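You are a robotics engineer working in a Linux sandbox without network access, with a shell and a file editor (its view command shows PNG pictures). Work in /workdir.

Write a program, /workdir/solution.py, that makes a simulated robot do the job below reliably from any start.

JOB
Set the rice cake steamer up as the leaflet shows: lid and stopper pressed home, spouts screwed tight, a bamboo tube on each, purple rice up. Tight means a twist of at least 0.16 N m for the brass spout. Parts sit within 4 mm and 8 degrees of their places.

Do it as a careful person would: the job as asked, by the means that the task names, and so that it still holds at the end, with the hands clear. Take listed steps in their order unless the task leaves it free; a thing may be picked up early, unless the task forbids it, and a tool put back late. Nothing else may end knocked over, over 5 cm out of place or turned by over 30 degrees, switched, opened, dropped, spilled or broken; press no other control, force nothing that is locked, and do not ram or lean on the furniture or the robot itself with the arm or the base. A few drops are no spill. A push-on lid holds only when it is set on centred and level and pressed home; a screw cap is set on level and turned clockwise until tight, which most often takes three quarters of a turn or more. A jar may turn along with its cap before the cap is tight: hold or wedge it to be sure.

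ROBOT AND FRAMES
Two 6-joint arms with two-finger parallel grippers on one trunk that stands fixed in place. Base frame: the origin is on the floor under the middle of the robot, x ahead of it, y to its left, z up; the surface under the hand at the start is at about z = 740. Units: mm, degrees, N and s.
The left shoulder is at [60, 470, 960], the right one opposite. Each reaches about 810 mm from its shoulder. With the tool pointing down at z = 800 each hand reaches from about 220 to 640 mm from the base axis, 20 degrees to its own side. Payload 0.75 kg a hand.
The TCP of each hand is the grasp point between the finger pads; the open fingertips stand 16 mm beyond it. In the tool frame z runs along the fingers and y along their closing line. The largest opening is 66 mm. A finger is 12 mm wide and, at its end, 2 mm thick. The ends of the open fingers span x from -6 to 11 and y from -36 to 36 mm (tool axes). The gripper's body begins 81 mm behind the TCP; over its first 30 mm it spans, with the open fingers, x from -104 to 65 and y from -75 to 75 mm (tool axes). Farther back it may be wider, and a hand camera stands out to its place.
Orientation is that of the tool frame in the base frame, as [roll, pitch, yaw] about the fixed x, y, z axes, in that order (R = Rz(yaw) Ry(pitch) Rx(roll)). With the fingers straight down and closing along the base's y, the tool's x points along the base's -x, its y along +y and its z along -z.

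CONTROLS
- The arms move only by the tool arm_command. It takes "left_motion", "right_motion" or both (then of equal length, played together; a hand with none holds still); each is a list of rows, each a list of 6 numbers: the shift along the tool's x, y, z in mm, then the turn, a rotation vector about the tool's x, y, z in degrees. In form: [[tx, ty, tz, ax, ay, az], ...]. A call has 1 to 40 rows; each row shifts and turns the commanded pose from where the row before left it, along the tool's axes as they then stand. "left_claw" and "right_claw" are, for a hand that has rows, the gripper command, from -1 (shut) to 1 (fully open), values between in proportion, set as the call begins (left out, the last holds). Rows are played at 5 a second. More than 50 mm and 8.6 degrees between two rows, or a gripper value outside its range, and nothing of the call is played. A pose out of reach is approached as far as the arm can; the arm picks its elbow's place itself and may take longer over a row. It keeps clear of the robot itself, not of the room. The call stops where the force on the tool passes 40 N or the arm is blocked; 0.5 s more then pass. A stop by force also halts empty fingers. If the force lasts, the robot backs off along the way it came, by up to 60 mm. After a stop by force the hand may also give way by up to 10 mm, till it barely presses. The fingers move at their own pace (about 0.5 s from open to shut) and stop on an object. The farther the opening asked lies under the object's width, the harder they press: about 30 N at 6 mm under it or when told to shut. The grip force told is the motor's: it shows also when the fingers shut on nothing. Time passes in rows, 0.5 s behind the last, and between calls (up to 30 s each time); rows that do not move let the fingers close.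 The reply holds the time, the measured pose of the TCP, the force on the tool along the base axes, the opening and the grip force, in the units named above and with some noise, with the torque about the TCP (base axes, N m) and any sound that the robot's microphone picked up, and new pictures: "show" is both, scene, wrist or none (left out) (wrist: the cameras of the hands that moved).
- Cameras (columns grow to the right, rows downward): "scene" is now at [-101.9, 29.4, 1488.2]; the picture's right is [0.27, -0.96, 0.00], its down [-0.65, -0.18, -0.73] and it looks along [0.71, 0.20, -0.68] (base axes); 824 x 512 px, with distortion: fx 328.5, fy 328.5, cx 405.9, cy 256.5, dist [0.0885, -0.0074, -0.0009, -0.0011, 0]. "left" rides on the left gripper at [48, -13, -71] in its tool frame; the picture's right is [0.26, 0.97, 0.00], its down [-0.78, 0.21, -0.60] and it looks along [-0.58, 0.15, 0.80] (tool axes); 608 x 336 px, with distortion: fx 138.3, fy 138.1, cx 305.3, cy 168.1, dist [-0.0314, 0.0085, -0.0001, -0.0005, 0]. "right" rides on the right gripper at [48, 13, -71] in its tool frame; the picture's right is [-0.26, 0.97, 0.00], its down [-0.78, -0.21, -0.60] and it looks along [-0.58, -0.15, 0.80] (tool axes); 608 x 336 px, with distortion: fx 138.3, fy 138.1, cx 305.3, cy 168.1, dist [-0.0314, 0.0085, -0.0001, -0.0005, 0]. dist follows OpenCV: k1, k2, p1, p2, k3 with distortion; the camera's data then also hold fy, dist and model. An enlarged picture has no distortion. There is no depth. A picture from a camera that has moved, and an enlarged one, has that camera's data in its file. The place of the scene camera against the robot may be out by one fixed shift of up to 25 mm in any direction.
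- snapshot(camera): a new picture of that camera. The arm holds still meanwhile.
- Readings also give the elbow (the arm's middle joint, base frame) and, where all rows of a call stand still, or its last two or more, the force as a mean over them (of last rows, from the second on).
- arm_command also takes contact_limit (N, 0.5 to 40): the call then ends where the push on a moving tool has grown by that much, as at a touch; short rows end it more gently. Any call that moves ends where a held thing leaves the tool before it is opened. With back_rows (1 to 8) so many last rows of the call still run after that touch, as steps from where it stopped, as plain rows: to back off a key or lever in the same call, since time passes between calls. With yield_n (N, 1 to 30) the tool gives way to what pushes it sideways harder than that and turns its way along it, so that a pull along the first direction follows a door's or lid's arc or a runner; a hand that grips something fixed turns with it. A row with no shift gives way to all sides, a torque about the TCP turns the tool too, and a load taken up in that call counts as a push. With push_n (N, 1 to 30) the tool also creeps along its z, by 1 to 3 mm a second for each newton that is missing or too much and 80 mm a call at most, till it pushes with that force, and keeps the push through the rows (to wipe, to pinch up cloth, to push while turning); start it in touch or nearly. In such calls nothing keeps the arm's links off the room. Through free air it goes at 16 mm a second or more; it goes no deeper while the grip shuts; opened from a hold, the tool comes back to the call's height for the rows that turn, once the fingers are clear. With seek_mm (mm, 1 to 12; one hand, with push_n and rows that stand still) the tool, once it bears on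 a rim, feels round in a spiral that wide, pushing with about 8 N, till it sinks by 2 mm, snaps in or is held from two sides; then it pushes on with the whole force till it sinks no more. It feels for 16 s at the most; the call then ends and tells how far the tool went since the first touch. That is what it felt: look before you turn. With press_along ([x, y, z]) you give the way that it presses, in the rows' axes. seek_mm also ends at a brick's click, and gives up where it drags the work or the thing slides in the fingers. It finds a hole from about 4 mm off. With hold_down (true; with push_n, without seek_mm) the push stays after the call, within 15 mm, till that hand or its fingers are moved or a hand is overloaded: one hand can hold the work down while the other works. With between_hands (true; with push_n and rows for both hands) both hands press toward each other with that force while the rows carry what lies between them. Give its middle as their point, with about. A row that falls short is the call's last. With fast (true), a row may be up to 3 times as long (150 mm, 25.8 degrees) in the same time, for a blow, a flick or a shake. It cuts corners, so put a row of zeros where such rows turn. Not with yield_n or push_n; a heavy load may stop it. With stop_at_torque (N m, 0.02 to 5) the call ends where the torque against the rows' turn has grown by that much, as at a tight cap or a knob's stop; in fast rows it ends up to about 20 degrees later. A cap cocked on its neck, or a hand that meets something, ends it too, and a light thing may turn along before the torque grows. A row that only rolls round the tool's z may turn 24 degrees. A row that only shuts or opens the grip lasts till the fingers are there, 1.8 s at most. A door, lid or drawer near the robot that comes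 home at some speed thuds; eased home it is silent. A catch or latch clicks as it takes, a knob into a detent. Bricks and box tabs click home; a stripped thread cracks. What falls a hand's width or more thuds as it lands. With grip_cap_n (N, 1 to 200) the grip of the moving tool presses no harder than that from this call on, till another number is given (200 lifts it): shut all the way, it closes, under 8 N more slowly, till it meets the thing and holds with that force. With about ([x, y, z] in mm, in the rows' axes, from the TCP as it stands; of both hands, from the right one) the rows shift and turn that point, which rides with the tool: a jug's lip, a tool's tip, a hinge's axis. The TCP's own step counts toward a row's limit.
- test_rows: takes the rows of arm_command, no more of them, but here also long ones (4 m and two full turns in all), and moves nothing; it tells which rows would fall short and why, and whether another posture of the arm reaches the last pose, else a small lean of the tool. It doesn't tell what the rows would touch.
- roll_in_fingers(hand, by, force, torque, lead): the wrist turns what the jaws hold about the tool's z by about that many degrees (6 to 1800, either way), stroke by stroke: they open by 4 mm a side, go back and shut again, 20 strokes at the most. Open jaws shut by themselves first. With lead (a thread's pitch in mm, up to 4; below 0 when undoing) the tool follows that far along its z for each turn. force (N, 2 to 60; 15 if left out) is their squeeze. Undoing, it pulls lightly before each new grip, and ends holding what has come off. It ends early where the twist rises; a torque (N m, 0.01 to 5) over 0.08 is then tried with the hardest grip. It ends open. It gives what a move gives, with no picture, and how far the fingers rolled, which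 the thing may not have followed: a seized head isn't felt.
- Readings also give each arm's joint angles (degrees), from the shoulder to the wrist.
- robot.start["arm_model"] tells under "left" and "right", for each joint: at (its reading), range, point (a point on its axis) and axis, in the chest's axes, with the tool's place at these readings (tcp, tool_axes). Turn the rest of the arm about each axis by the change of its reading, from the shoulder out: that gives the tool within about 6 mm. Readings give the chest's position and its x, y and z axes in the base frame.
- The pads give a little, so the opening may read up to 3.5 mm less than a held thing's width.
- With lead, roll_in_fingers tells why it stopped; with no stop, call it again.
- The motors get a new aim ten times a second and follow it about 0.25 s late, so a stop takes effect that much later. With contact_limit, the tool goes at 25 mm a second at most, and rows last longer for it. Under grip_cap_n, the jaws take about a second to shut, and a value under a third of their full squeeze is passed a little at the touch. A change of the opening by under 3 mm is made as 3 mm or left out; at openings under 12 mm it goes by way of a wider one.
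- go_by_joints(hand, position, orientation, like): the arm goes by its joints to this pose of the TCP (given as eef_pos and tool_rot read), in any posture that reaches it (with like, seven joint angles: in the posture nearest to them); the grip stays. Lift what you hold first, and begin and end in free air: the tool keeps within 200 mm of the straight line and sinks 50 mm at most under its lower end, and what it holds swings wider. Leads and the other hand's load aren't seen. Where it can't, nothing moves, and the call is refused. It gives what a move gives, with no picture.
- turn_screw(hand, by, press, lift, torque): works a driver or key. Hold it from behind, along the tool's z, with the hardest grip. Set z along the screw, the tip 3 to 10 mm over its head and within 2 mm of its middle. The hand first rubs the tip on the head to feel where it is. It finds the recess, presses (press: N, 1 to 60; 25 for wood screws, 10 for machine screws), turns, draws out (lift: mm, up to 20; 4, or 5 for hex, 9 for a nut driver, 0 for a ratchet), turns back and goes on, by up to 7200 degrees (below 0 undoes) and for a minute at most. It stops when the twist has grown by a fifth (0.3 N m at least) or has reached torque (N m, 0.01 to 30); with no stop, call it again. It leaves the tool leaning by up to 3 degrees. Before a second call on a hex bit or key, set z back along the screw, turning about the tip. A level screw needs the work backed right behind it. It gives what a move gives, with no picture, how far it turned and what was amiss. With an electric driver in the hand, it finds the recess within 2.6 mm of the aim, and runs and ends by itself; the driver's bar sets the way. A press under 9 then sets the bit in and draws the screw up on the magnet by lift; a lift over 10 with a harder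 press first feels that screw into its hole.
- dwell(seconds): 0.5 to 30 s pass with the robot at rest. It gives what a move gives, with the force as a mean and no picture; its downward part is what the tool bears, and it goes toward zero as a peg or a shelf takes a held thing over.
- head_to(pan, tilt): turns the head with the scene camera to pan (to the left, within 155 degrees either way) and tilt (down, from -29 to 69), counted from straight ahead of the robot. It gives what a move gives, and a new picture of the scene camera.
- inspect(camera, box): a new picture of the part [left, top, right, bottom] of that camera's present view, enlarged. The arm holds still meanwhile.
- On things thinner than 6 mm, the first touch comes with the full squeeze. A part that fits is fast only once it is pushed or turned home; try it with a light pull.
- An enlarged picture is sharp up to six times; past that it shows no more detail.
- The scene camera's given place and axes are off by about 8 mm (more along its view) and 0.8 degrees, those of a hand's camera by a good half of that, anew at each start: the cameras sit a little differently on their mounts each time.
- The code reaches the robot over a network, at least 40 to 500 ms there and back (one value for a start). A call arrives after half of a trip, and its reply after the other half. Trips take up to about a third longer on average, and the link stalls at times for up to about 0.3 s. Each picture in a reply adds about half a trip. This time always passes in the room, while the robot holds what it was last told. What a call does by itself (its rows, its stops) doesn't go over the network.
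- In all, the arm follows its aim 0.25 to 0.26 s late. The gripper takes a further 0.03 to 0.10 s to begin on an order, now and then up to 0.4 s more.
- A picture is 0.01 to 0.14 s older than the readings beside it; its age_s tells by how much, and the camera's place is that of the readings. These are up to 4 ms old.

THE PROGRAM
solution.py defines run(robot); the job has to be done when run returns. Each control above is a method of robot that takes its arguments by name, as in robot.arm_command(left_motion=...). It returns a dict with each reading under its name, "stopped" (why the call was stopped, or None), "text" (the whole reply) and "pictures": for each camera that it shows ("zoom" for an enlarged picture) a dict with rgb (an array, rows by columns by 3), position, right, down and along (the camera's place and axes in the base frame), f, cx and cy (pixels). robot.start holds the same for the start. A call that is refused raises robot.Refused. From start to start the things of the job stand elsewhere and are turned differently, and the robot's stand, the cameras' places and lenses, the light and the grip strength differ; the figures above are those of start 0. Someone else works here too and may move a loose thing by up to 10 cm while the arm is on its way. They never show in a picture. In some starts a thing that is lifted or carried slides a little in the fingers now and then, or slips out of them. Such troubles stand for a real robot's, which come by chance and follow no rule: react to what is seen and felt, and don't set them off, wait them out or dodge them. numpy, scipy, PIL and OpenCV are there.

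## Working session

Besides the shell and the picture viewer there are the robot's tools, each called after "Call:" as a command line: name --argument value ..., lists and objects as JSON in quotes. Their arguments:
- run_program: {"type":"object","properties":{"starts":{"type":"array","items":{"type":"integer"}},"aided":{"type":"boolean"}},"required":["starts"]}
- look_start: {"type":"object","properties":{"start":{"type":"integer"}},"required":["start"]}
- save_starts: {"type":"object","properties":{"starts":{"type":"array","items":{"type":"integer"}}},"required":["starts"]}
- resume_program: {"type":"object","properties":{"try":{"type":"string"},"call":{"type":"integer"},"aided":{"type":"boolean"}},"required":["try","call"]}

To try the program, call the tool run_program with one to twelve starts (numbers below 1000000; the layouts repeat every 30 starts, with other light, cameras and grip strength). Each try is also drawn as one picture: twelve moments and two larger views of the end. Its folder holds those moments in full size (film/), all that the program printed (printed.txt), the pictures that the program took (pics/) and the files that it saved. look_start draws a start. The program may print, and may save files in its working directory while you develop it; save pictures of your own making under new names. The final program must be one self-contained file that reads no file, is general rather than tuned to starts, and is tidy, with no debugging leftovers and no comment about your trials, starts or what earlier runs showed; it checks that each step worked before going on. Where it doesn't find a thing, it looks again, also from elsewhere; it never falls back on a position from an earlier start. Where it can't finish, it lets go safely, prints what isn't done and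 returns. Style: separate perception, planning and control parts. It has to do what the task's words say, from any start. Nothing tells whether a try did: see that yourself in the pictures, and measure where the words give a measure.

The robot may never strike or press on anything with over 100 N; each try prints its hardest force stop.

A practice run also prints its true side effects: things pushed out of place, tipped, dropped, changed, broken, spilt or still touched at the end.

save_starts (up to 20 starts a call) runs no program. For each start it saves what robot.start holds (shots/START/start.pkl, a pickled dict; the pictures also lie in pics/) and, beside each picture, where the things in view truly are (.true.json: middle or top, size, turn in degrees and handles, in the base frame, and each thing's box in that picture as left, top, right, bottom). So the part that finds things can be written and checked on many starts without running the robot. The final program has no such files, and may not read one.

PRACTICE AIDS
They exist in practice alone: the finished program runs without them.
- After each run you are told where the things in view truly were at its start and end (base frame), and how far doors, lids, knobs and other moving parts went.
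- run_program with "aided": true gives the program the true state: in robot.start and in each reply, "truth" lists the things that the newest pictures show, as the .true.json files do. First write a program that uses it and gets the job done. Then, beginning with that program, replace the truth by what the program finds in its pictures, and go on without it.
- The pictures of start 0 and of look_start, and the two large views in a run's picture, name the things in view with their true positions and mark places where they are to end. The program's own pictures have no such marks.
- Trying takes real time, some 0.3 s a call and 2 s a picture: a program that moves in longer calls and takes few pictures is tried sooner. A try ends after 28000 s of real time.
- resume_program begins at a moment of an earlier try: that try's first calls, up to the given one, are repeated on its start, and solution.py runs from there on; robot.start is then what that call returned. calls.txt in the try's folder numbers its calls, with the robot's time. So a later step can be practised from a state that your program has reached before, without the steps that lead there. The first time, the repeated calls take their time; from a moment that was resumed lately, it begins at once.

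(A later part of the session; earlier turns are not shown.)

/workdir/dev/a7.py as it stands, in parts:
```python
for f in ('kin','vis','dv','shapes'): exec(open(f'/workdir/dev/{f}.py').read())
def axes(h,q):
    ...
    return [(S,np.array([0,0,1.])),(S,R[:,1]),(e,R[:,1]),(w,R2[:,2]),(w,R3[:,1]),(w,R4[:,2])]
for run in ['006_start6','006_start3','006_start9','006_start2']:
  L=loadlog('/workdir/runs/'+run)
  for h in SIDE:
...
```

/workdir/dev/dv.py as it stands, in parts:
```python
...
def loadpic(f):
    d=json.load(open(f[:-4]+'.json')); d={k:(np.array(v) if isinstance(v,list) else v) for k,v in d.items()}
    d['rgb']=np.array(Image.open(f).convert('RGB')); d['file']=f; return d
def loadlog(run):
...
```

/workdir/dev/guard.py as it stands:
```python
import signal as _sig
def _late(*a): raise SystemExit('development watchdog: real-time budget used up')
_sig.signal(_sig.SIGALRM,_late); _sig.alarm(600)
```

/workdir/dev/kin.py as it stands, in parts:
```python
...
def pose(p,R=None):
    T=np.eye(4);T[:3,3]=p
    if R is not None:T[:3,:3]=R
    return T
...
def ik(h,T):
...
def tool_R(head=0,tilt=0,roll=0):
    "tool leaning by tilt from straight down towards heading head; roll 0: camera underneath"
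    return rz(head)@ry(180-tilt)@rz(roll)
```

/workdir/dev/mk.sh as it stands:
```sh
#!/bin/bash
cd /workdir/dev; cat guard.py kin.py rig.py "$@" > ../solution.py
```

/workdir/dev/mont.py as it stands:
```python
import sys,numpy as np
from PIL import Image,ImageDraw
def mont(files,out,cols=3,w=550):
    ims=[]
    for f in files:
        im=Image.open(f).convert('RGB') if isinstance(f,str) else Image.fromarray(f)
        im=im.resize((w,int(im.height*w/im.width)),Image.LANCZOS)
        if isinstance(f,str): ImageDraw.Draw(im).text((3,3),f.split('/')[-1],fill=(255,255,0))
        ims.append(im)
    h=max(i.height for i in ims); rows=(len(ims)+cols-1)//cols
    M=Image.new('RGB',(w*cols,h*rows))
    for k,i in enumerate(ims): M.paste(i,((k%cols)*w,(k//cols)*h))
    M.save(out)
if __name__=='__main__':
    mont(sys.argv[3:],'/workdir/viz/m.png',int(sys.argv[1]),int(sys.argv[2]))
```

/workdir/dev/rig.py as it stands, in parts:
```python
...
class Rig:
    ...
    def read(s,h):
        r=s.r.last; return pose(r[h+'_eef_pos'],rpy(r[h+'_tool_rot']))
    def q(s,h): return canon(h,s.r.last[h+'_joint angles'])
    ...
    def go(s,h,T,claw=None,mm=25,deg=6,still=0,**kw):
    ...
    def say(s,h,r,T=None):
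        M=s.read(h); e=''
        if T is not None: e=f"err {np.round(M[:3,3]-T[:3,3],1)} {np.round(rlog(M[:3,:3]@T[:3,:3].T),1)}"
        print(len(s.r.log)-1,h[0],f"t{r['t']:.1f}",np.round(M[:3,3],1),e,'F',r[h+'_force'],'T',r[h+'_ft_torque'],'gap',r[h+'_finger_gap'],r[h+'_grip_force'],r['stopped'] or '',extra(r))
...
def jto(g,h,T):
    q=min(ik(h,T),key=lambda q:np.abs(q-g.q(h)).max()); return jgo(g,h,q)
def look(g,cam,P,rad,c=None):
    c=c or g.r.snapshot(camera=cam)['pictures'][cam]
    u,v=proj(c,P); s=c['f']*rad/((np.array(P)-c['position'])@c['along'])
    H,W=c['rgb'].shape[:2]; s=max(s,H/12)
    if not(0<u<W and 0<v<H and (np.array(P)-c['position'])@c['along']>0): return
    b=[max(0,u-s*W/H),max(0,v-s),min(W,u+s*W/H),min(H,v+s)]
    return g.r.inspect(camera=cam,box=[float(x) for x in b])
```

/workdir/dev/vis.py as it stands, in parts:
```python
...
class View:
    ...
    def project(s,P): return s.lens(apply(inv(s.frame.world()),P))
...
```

View /workdir/viz/m.png

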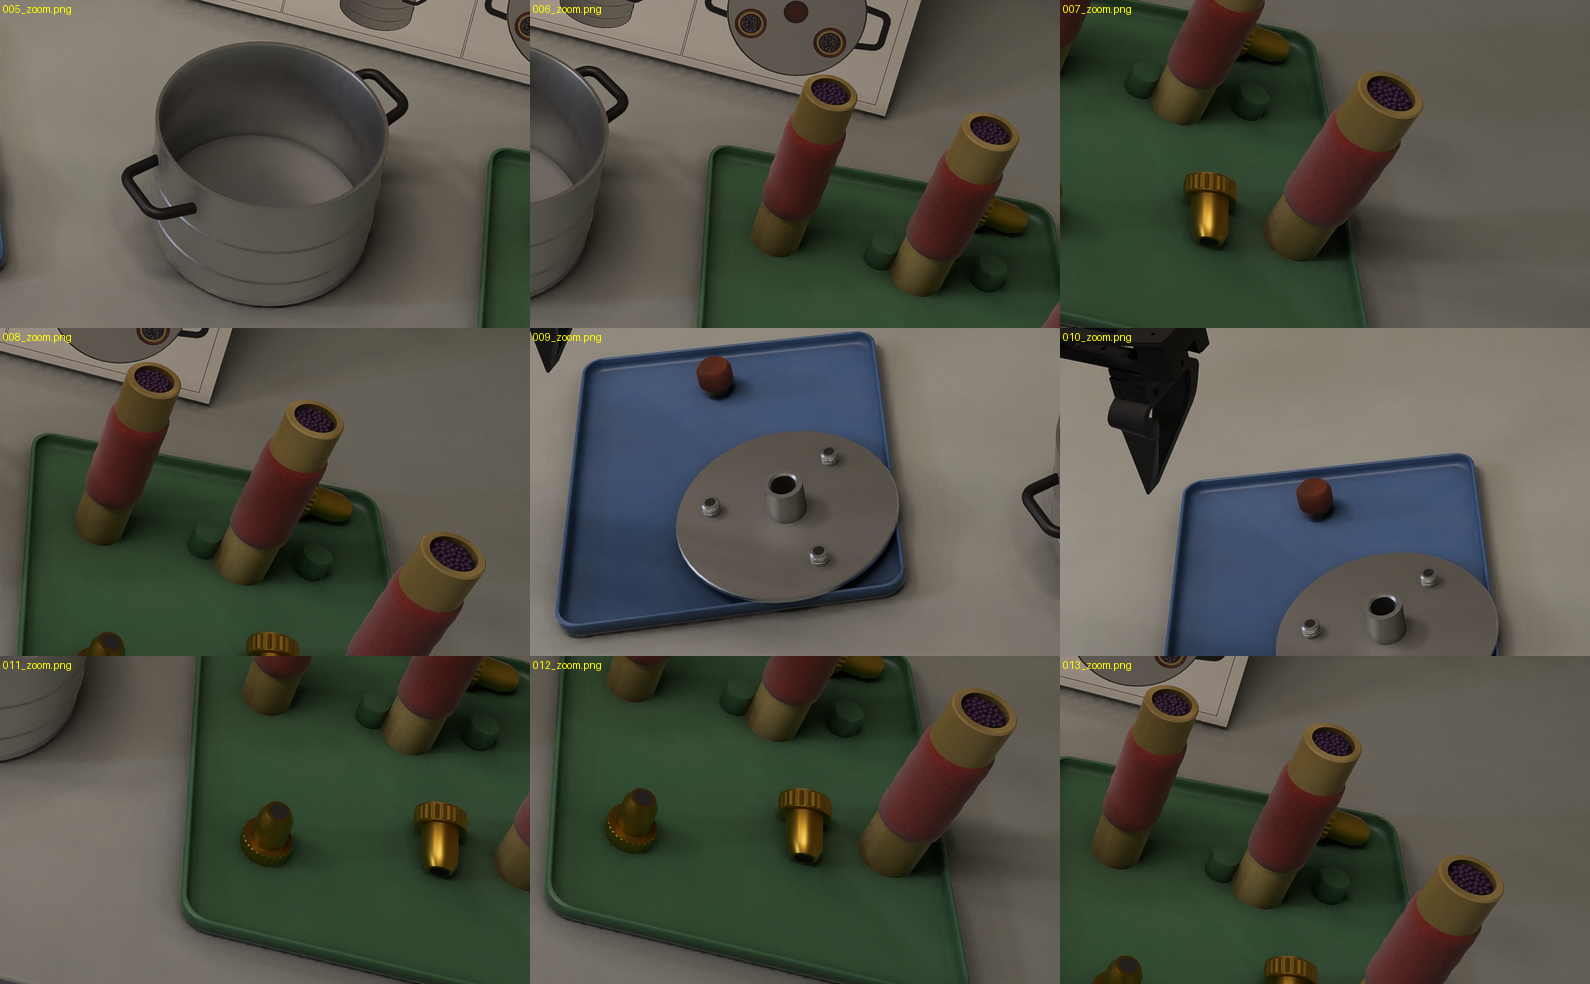

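```bash
cd /workdir/dev; cat > e4.py <<'E'
def run(robot):
    g=Rig(robot); r=g.r
    jto(g,'right',pose([330,-520,1060],tool_R(head=-10)))
    c=r.head_to(pan=0,tilt=50)['pictures']['scene']
    h='left'
    for T in (pose([330,100,1000],tool_R(head=0)),pose([330,100,1000],tool_R(head=-90)),pose([400,60,1030],tool_R(head=-60,tilt=60,roll=170))):
        jto(g,h,T); look(g,'scene',apply_(T,[0,0,-80]),130)
    jto(g,h,pose([330,100,1000],tool_R(head=0)))
    P=lambda z:pose([385,20,z],tool_R(head=20))
    jto(g,h,pose([385,-20,950],tool_R(head=20))); P=lambda z:pose([385,-20,z],tool_R(head=20))
    g.go(h,P(800),claw=-1,still=3)
    for z in range(770,725,-5):
        rr=g.go(h,P(z),still=4); print('   q',np.round(np.array(ik(h,P(z))[0])-g.q(h),2),rr.get('left_mean force'))
        if rr['left_force'][2]>22: break
    g.go(h,P(800),still=4)
    print('contact');g.go(h,P(730),mm=5,contact_limit=8)
    for k in range(2): rr=r.arm_command(left_motion=[[0]*6]*5); g.say(h,rr)
    rr=r.arm_command(left_motion=[[0,0,-10,0,0,0]]*4+[[0]*6]*3); g.say(h,rr)
    rr=r.arm_command(left_motion=[[0,0,10,0,0,0]]*3+[[0]*6]*3); g.say(h,rr)
    print('push');rr=r.arm_command(left_motion=[[0]*6]*20,push_n=15); g.say(h,rr)
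    for k in range(2): rr=r.arm_command(left_motion=[[0]*6]*5); g.say(h,rr)
    rr=r.arm_command(left_motion=[[0,0,-10,0,0,0]]*6+[[0]*6]*3); g.say(h,rr)
def apply_(T,p): return T[:3,:3]@p+T[:3,3]
E
./mk.sh e4.py
```

```text
(no output)
```

Call:
run_program --starts '[1]' --aided true

```text
start 1: the program crashed; ended at 14 s after 12 calls; force stops 0; side effects: none; picture: runs/008_start1/film.png
truly, at the start (base frame, mm): steamer boiler middle [531.0, 62.0, 792.0], turned 153.0 degrees; bamboo tube middle [550.0, -135.0, 819.0], turned 90.0 degrees; bamboo tube middle [519.0, -206.0, 819.0], turned -164.0 degrees; bamboo tube middle [337.0, -308.0, 815.0], turned 13.0 degrees; steamer lid middle [429.0, 352.0, 764.0], turned -87.0 degrees; cork stopper middle [556.0, 368.0, 758.0], turned -73.0 degrees; brass spout middle [425.0, -135.0, 764.0], turned 90.0 degrees; brass spout middle [457.0, -214.0, 757.0], turned -105.0 degrees; brass spout middle [495.0, -284.0, 757.0], turned 136.0 degrees; green tray middle [490.0, -205.0, 751.0], turned -90.0 degrees
truly, at the end (base frame, mm): steamer boiler middle [531.0, 62.0, 792.0], turned 153.0 degrees; bamboo tube middle [550.0, -135.0, 819.0], turned 90.0 degrees; bamboo tube middle [519.0, -206.0, 819.0], turned -164.0 degrees; bamboo tube middle [337.0, -308.0, 815.0], turned 13.0 degrees; steamer lid middle [429.0, 352.0, 764.0], turned -87.0 degrees; cork stopper middle [556.0, 368.0, 758.0], turned -73.0 degrees; brass spout middle [425.0, -135.0, 764.0], turned 90.0 degrees; brass spout middle [457.0, -214.0, 757.0], turned -105.0 degrees; brass spout middle [495.0, -284.0, 757.0], turned 136.0 degrees; blue tray middle [464.0, 354.0, 747.0], turned -87.0 degrees; green tray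 middle [490.0, -205.0, 751.0], turned -90.0 degrees
1 r t1.8 [ 334.1 -519.7 1053.7] err [ 4.1  0.3 -6.3] [0.1 1.  0.3] F [3.0, 0.7, 0.8] T [0.02, -0.11, -0.02] gap 66.0 0.1  
3 l t4.2 [ 328.1   99.7 1000.1] err [-1.9 -0.3  0.1] [ 0.1  0.1 -0. ] F [-0.5, -2.0, 1.1] T [0.06, 0.05, 0.02] gap 66.0 0.0  
6 l t6.7 [330.1 100.6 996.3] err [ 0.1  0.6 -3.7] [0.5 0.2 0.5] F [-1.4, 2.2, -1.4] T [-0.11, -0.07, 0.05] gap 66.0 0.0  
9 l t10.3 [ 401.5   56.8 1010.1] err [  1.5  -3.2 -19.9] [1.3 1.7 0.4] F [3.4, -3.4, -1.0] T [-0.02, -0.05, 0.05] gap 66.0 0.2  
12 l t13.9 [328.  101.5 994.1] err [-2.   1.5 -5.9] [ 0.5  0.2 -0.4] F [-2.3, 4.3, -1.4] T [-0.08, -0.06, 0.03] gap 66.0 0.0  
Traceback (most recent call last):
  File "solution.py", line 129, in run
    jto(g,h,pose([385,-20,950],tool_R(head=20))); P=lambda z:pose([385,-20,z],tool_R(head=20))
    ~~~^^^^^^^^^^^^^^^^^^^^^^^^^^^^^^^^^^^^^^^^^
  File "solution.py", line 112, in jto
    q=min(ik(h,T),key=lambda q:np.abs(q-g.q(h)).max()); return jgo(g,h,q)
ValueError: min() iterable argument is empty
```

```bash
cd /workdir/dev; python3 - <<'E'
s=open('e4.py').read()
s=s.replace("jto(g,h,pose([385,-20,950],tool_R(head=20))); P=lambda z:pose([385,-20,z],tool_R(head=20))","P=lambda z:pose([380,15,z],tool_R(head=-110)); jto(g,h,P(950))")
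open('e4.py','w').write(s)
E
./mk.sh e4.py
```

```text
(no output)
```

Call:
run_program --starts '[1]' --aided true

```text
start 1: the program ran to its end; ended at 51 s after 30 calls; force stops 0; side effects: none; picture: runs/009_start1/film.png
truly, at the start (base frame, mm): steamer boiler middle [531.0, 62.0, 792.0], turned 153.0 degrees; bamboo tube middle [550.0, -135.0, 819.0], turned 90.0 degrees; bamboo tube middle [519.0, -206.0, 819.0], turned -164.0 degrees; bamboo tube middle [337.0, -308.0, 815.0], turned 13.0 degrees; steamer lid middle [429.0, 352.0, 764.0], turned -87.0 degrees; cork stopper middle [556.0, 368.0, 758.0], turned -73.0 degrees; brass spout middle [425.0, -135.0, 764.0], turned 90.0 degrees; brass spout middle [457.0, -214.0, 757.0], turned -105.0 degrees; brass spout middle [495.0, -284.0, 757.0], turned 136.0 degrees; green tray middle [490.0, -205.0, 751.0], turned -90.0 degrees
truly, at the end (base frame, mm): steamer boiler middle [531.0, 62.0, 792.0], turned 153.0 degrees; bamboo tube middle [550.0, -135.0, 819.0], turned 90.0 degrees; bamboo tube middle [519.0, -206.0, 819.0], turned -164.0 degrees; bamboo tube middle [337.0, -308.0, 815.0], turned 13.0 degrees; steamer lid middle [429.0, 352.0, 764.0], turned -87.0 degrees; cork stopper middle [556.0, 368.0, 758.0], turned -73.0 degrees; brass spout middle [425.0, -135.0, 764.0], turned 90.0 degrees; brass spout middle [457.0, -214.0, 757.0], turned -105.0 degrees; brass spout middle [495.0, -284.0, 757.0], turned 136.0 degrees; green tray middle [490.0, -205.0, 751.0], turned -90.0 degrees; blue tray middle [464.0, 354.0, 747.0], turned -87.0 degrees; leaflet middle [808.0, 147.0, 873.0], turned -87.0 degrees
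-1.   1.  -3.8] [0.4 0.2 0. ] F [0.0, -1.2, 0.9] T [0.06, 0.1, 0.0] gap 0.0 26.4  
15 l t20.5 [378.6  16.1 765. ] err [-1.4  1.1 -5. ] [0.4 0.3 0. ] F [0.4, -1.1, 1.5] T [0.08, 0.08, 0.01] gap 0.0 25.6  
   q [ 0.02 -0.62  0.2  -0.1  -0.08  0.02] [0.77, -1.02, 1.23]
16 l t22.1 [378.3  16.6 760.4] err [-1.7  1.6 -4.6] [0.5 0.3 0. ] F [-0.7, 0.5, 1.8] T [0.05, 0.11, 0.01] gap 0.0 25.7  
   q [ 0.12 -0.62  0.03 -0.1  -0.21  0.02] [-0.24, -0.27, 1.24]
17 l t23.8 [378.3  16.8 757.7] err [-1.7  1.8 -2.3] [0.5 0.3 0. ] F [-2.4, 3.3, 9.5] T [0.06, 0.1, -0.01] gap 0.0 25.6  
   q [ 0.12 -0.31  0.04 -0.1  -0.43  0.02] [-2.22, 2.71, 8.9]
18 l t25.4 [378.4  16.7 757.6] err [-1.6  1.7  2.6] [0.5 0.3 0. ] F [-4.9, 7.8, 14.1] T [0.09, 0.13, -0.01] gap 0.0 25.8  
   q [ 0.12  0.21  0.03 -0.1  -0.94  0.02] [-5.55, 7.4, 13.81]
19 l t27.1 [378.4  16.6 757.5] err [-1.6  1.6  7.5] [0.5 0.2 0. ] F [-7.1, 10.3, 21.4] T [0.2, 0.26, 0.01] gap 0.0 25.7  
   q [ 0.12  0.74 -0.01 -0.1  -1.33  0.02] [-7.36, 10.05, 21.24]
20 l t28.8 [378.5  16.5 757.5] err [-1.5  1.5 12.5] [0.5 0.2 0. ] F [-10.8, 14.9, 27.5] T [0.26, 0.24, -0.06] gap 0.0 25.1  
   q [ 0.12  1.28 -0.06 -0.1  -1.82  0.02] [-10.19, 14.82, 26.33]
21 l t30.8 [372.8  25.  767.3] err [ -7.2  10.  -32.7] [ 3.1  2.  -0. ] F [0.0, 1.5, -2.5] T [-0.06, -0.07, -0.01] gap 0.0 25.7  
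contact
22 l t33.5 [378.2  16.9 758. ] err [-1.8  1.9 28. ] [0.8 0.5 0. ] F [-2.0, 2.4, -0.7] T [-0.08, -0.06, -0.01] gap 0.0 25.8 stopped in row 10 (left hand): the force on the tool changed by as much as was asked; the commanded pose now lies on the row's line, as far along as the tool got stopped in row 10 (left hand): the force on the tool changed by as much as was asked; the commanded pose now lies on the row's line, as far along as the tool got
23 l t35.2 [377.6  18.3 758.1]  F [-1.0, 0.8, 0.1] T [-0.09, -0.04, 0.03] gap 0.0 25.7  
24 l t36.8 [377.7  18.4 758.1]  F [-0.7, 0.2, -1.1] T [-0.07, -0.04, 0.01] gap 0.0 25.3  
25 l t38.9 [374.5  23.6 780.2]  F [2.0, -3.1, -1.7] T [-0.07, -0.05, -0.01] gap 0.0 25.2  
26 l t40.8 [378.6  17.2 778. ]  F [1.2, -2.0, 1.7] T [0.09, 0.04, 0.02] gap 0.0 25.4  
push
27 l t45.4 [379.1  16.5 757.8]  F [-3.3, 5.1, 14.5] T [0.14, 0.12, -0.01] gap 0.0 25.7  
28 l t47.1 [379.1  16.5 757.8]  F [-3.1, 4.0, 15.7] T [0.14, 0.12, -0.02] gap 0.0 25.7  
29 l t48.7 [379.1  16.5 757.8]  F [-3.1, 5.6, 15.7] T [0.13, 0.08, 0.0] gap 0.0 25.9  
30 l t51.1 [373.3  25.6 780.8]  F [1.2, -0.7, -2.0] T [-0.05, -0.04, 0.0] gap 0.0 25.2
```

```bash
cd /workdir; cat runs/009_start1/printed.txt | cut -c1-260; python3 dev/mont.py 2 800 runs/009_start1/pics/*zoom.png runs/009_start1/pics/002_scene.png
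```

```text
1 r t1.9 [ 333.8 -520.1 1053.4] err [ 3.8 -0.1 -6.6] [0.2 1.3 0. ] F [3.0, 0.7, 0.8] T [0.01, -0.11, -0.02] gap 66.0 0.1  
3 l t4.2 [ 328.2   99.3 1000.3] err [-1.8 -0.7  0.3] [0.1 0.2 0.1] F [0.2, -0.7, 2.0] T [0.1, 0.09, 0.0] gap 66.0 0.2  
6 l t6.7 [329.6  99.2 996.3] err [-0.4 -0.8 -3.7] [0.2 0.3 0.2] F [1.9, -0.2, 1.6] T [0.08, 0.07, -0.02] gap 66.0 0.1  
9 l t10.3 [ 401.7   57.4 1009.2] err [  1.7  -2.6 -20.8] [1.5 1.5 0.2] F [2.4, -3.1, -1.8] T [0.03, -0.08, 0.06] gap 66.0 0.0  
12 l t13.9 [327.8 101.7 993.9] err [-2.2  1.7 -6.1] [ 0.8  0.3 -0.7] F [-2.3, 4.3, -1.4] T [-0.08, -0.06, 0.03] gap 66.0 0.0  
13 l t16.2 [379.6  17.3 942.2] err [-0.4  2.3 -7.8] [0.9 0.6 0.4] F [-4.8, 6.6, -2.5] T [-0.13, -0.03, 0.0] gap 66.0 0.1  
14 l t18.6 [379.   16.  796.2] err [-1.   1.  -3.8] [0.4 0.2 0. ] F [0.0, -1.2, 0.9] T [0.06, 0.1, 0.0] gap 0.0 26.4  
15 l t20.5 [378.6  16.1 765. ] err [-1.4  1.1 -5. ] [0.4 0.3 0. ] F [0.4, -1.1, 1.5] T [0.08, 0.08, 0.01] gap 0.0 25.6  
   q [ 0.02 -0.62  0.2  -0.1  -0.08  0.02] [0.77, -1.02, 1.23]
16 l t22.1 [378.3  16.6 760.4] err [-1.7  1.6 -4.6] [0.5 0.3 0. ] F [-0.7, 0.5, 1.8] T [0.05, 0.11, 0.01] gap 0.0 25.7  
   q [ 0.12 -0.62  0.03 -0.1  -0.21  0.02] [-0.24, -0.27, 1.24]
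17 l t23.8 [378.3  16.8 757.7] err [-1.7  1.8 -2.3] [0.5 0.3 0. ] F [-2.4, 3.3, 9.5] T [0.06, 0.1, -0.01] gap 0.0 25.6  
   q [ 0.12 -0.31  0.04 -0.1  -0.43  0.02] [-2.22, 2.71, 8.9]
18 l t25.4 [378.4  16.7 757.6] err [-1.6  1.7  2.6] [0.5 0.3 0. ] F [-4.9, 7.8, 14.1] T [0.09, 0.13, -0.01] gap 0.0 25.8  
   q [ 0.12  0.21  0.03 -0.1  -0.94  0.02] [-5.55, 7.4, 13.81]
19 l t27.1 [378.4  16.6 757.5] err [-1.6  1.6  7.5] [0.5 0.2 0. ] F [-7.1, 10.3, 21.4] T [0.2, 0.26, 0.01] gap 0.0 25.7  
   q [ 0.12  0.74 -0.01 -0.1  -1.33  0.02] [-7.36, 10.05, 21.24]
20 l t28.8 [378.5  16.5 757.5] err [-1.5  1.5 12.5] [0.5 0.2 0. ] F [-10.8, 14.9, 27.5] T [0.26, 0.24, -0.06] gap 0.0 25.1  
   q [ 0.12  1.28 -0.06 -0.1  -1.82  0.02] [-10.19, 14.82, 26.33]
21 l t30.8 [372.8  25.  767.3] err [ -7.2  10.  -32.7] [ 3.1  2.  -0. ] F [0.0, 1.5, -2.5] T [-0.06, -0.07, -0.01] gap 0.0 25.7  
contact
22 l t33.5 [378.2  16.9 758. ] err [-1.8  1.9 28. ] [0.8 0.5 0. ] F [-2.0, 2.4, -0.7] T [-0.08, -0.06, -0.01] gap 0.0 25.8 stopped in row 10 (left hand): the force on the tool changed by as much as was asked; the commanded pose now lies on the row's line, as f
23 l t35.2 [377.6  18.3 758.1]  F [-1.0, 0.8, 0.1] T [-0.09, -0.04, 0.03] gap 0.0 25.7  
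24 l t36.8 [377.7  18.4 758.1]  F [-0.7, 0.2, -1.1] T [-0.07, -0.04, 0.01] gap 0.0 25.3  
25 l t38.9 [374.5  23.6 780.2]  F [2.0, -3.1, -1.7] T [-0.07, -0.05, -0.01] gap 0.0 25.2  
26 l t40.8 [378.6  17.2 778. ]  F [1.2, -2.0, 1.7] T [0.09, 0.04, 0.02] gap 0.0 25.4  
push
27 l t45.4 [379.1  16.5 757.8]  F [-3.3, 5.1, 14.5] T [0.14, 0.12, -0.01] gap 0.0 25.7  
28 l t47.1 [379.1  16.5 757.8]  F [-3.1, 4.0, 15.7] T [0.14, 0.12, -0.02] gap 0.0 25.7  
29 l t48.7 [379.1  16.5 757.8]  F [-3.1, 5.6, 15.7] T [0.13, 0.08, 0.0] gap 0.0 25.9  
30 l t51.1 [373.3  25.6 780.8]  F [1.2, -0.7, -2.0] T [-0.05, -0.04, 0.0] gap 0.0 25.2  
```

View /workdir/viz/m.png

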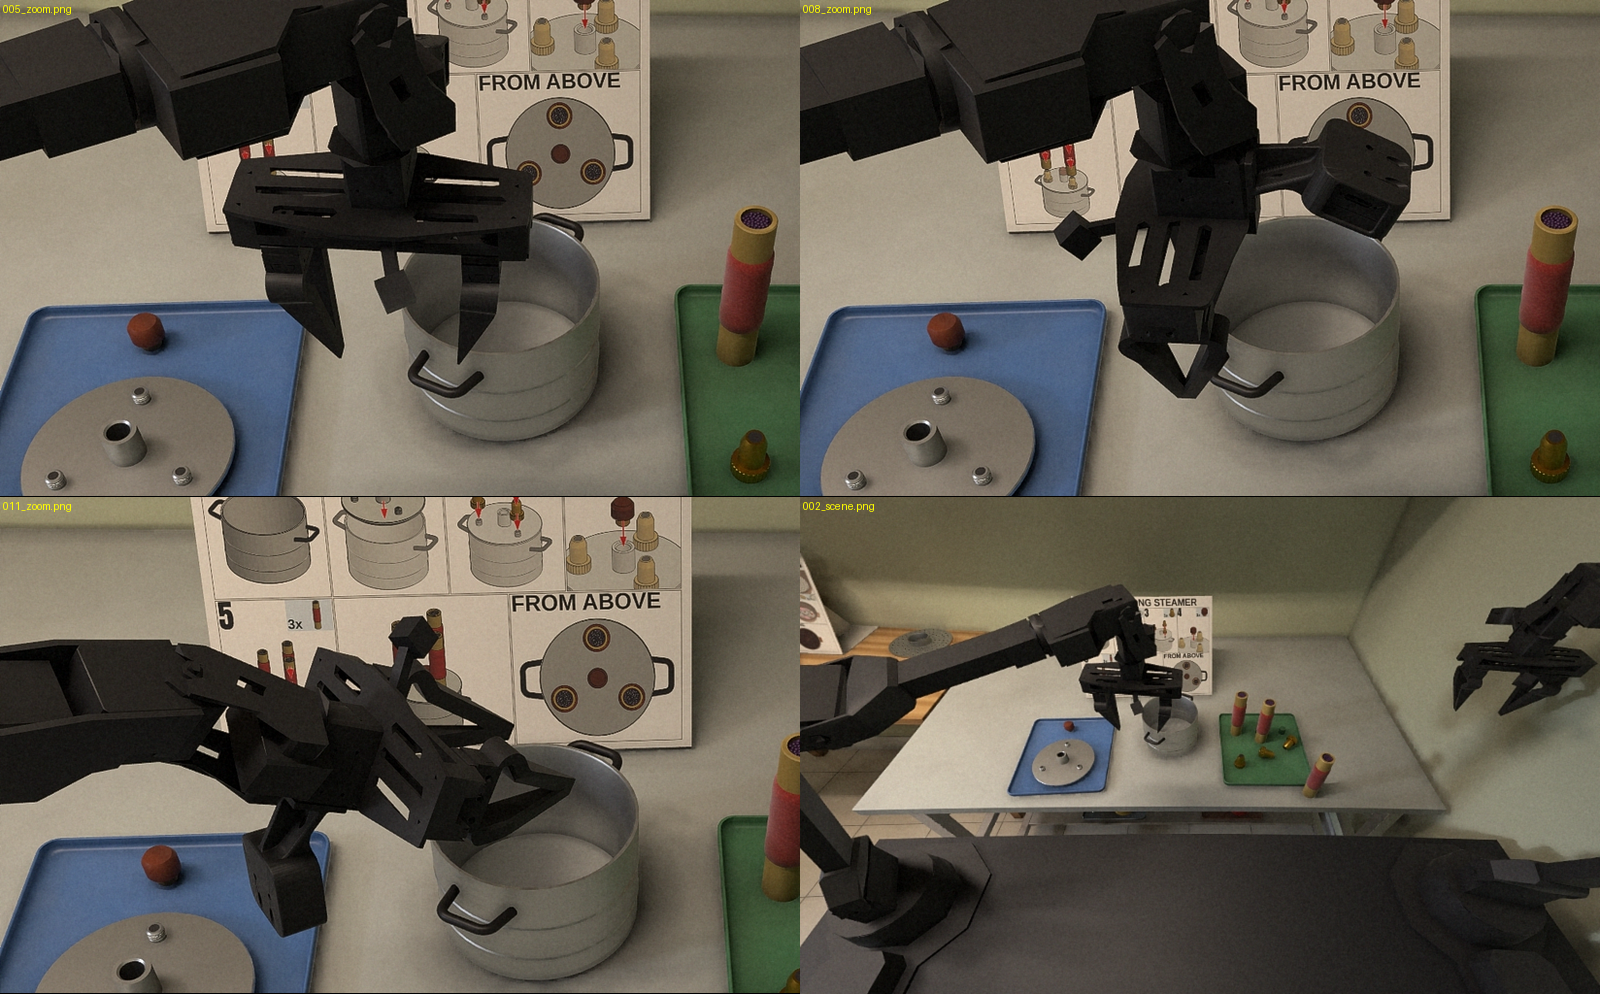

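```bash
cd /workdir/dev; cat > a8.py <<'E'
for f in ('kin','vis','dv','shapes'): exec(open(f'/workdir/dev/{f}.py').read())
ims=[]
for run in ['009_start1','006_start6','006_start2','006_start3','006_start9']:
    L=loadlog('/workdir/runs/'+run)
    d=[d for n,k,d in L if n=='head_to'][0]; v=View(loadpic(d['pictures']['scene']['file']))
    print(run,v.told[:3,3],[ (o['name'],o['centre'],o['size'],o['yaw']) for o in d['truth'] if o['name'] in('leaflet','steamer boiler')])
    for z in ((740,) if run!='009_start1' else (740,833)):
        X,Y=np.meshgrid(np.arange(1000,-100,-2.5),np.arange(900,-900,-2.5),indexing='ij'); uv=v.project(np.stack([X,Y,0*X+z],-1)).astype(np.float32)
        im=cv2.remap(v.rgb,uv[...,0],uv[...,1],cv2.INTER_LINEAR); im=(255*(im/255)**.7).astype(np.uint8)
        for x in range(0,1000,100): cv2.line(im,(0,int((1000-x)/2.5)),(8,int((1000-x)/2.5)),(255,255,0)); cv2.putText(im,str(x),(10,int((1000-x)/2.5)+4),0,.35,(255,255,0))
        for y in range(-800,900,100): cv2.line(im,(int((900-y)/2.5),0),(int((900-y)/2.5),8),(255,255,0)); cv2.putText(im,str(y),(int((900-y)/2.5)-10,20),0,.3,(255,255,0))
        for s in (1,-1): cv2.circle(im,(int((900-470*s)/2.5),int(940/2.5)),3,(0,255,255))
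        ims.append(im)
Image.fromarray(np.vstack([np.hstack(ims[i:i+2]) for i in (0,2,4)])).save('/workdir/viz/m.png')
E
timeout 100 python3 a8.py
```

```text
009_start1 [-107.2    0.  1475. ] [('steamer boiler', [531.0, 62.0, 792.0], [221.0, 157.0, 105.0], 153.0)]
006_start6 [-107.2   -0.  1475. ] [('steamer boiler', [422.0, 35.0, 792.0], [221.0, 157.0, 105.0], 18.0)]
006_start2 [-107.1   -0.1 1475.1] [('steamer boiler', [485.0, 69.0, 792.0], [221.0, 157.0, 105.0], 151.0)]
006_start3 [-107.2    0.  1475. ] [('steamer boiler', [523.0, 79.0, 792.0], [221.0, 157.0, 105.0], 8.0)]
006_start9 [-107.3    0.  1474.9] [('steamer boiler', [430.0, 60.0, 792.0], [221.0, 157.0, 105.0], -24.0)]
```

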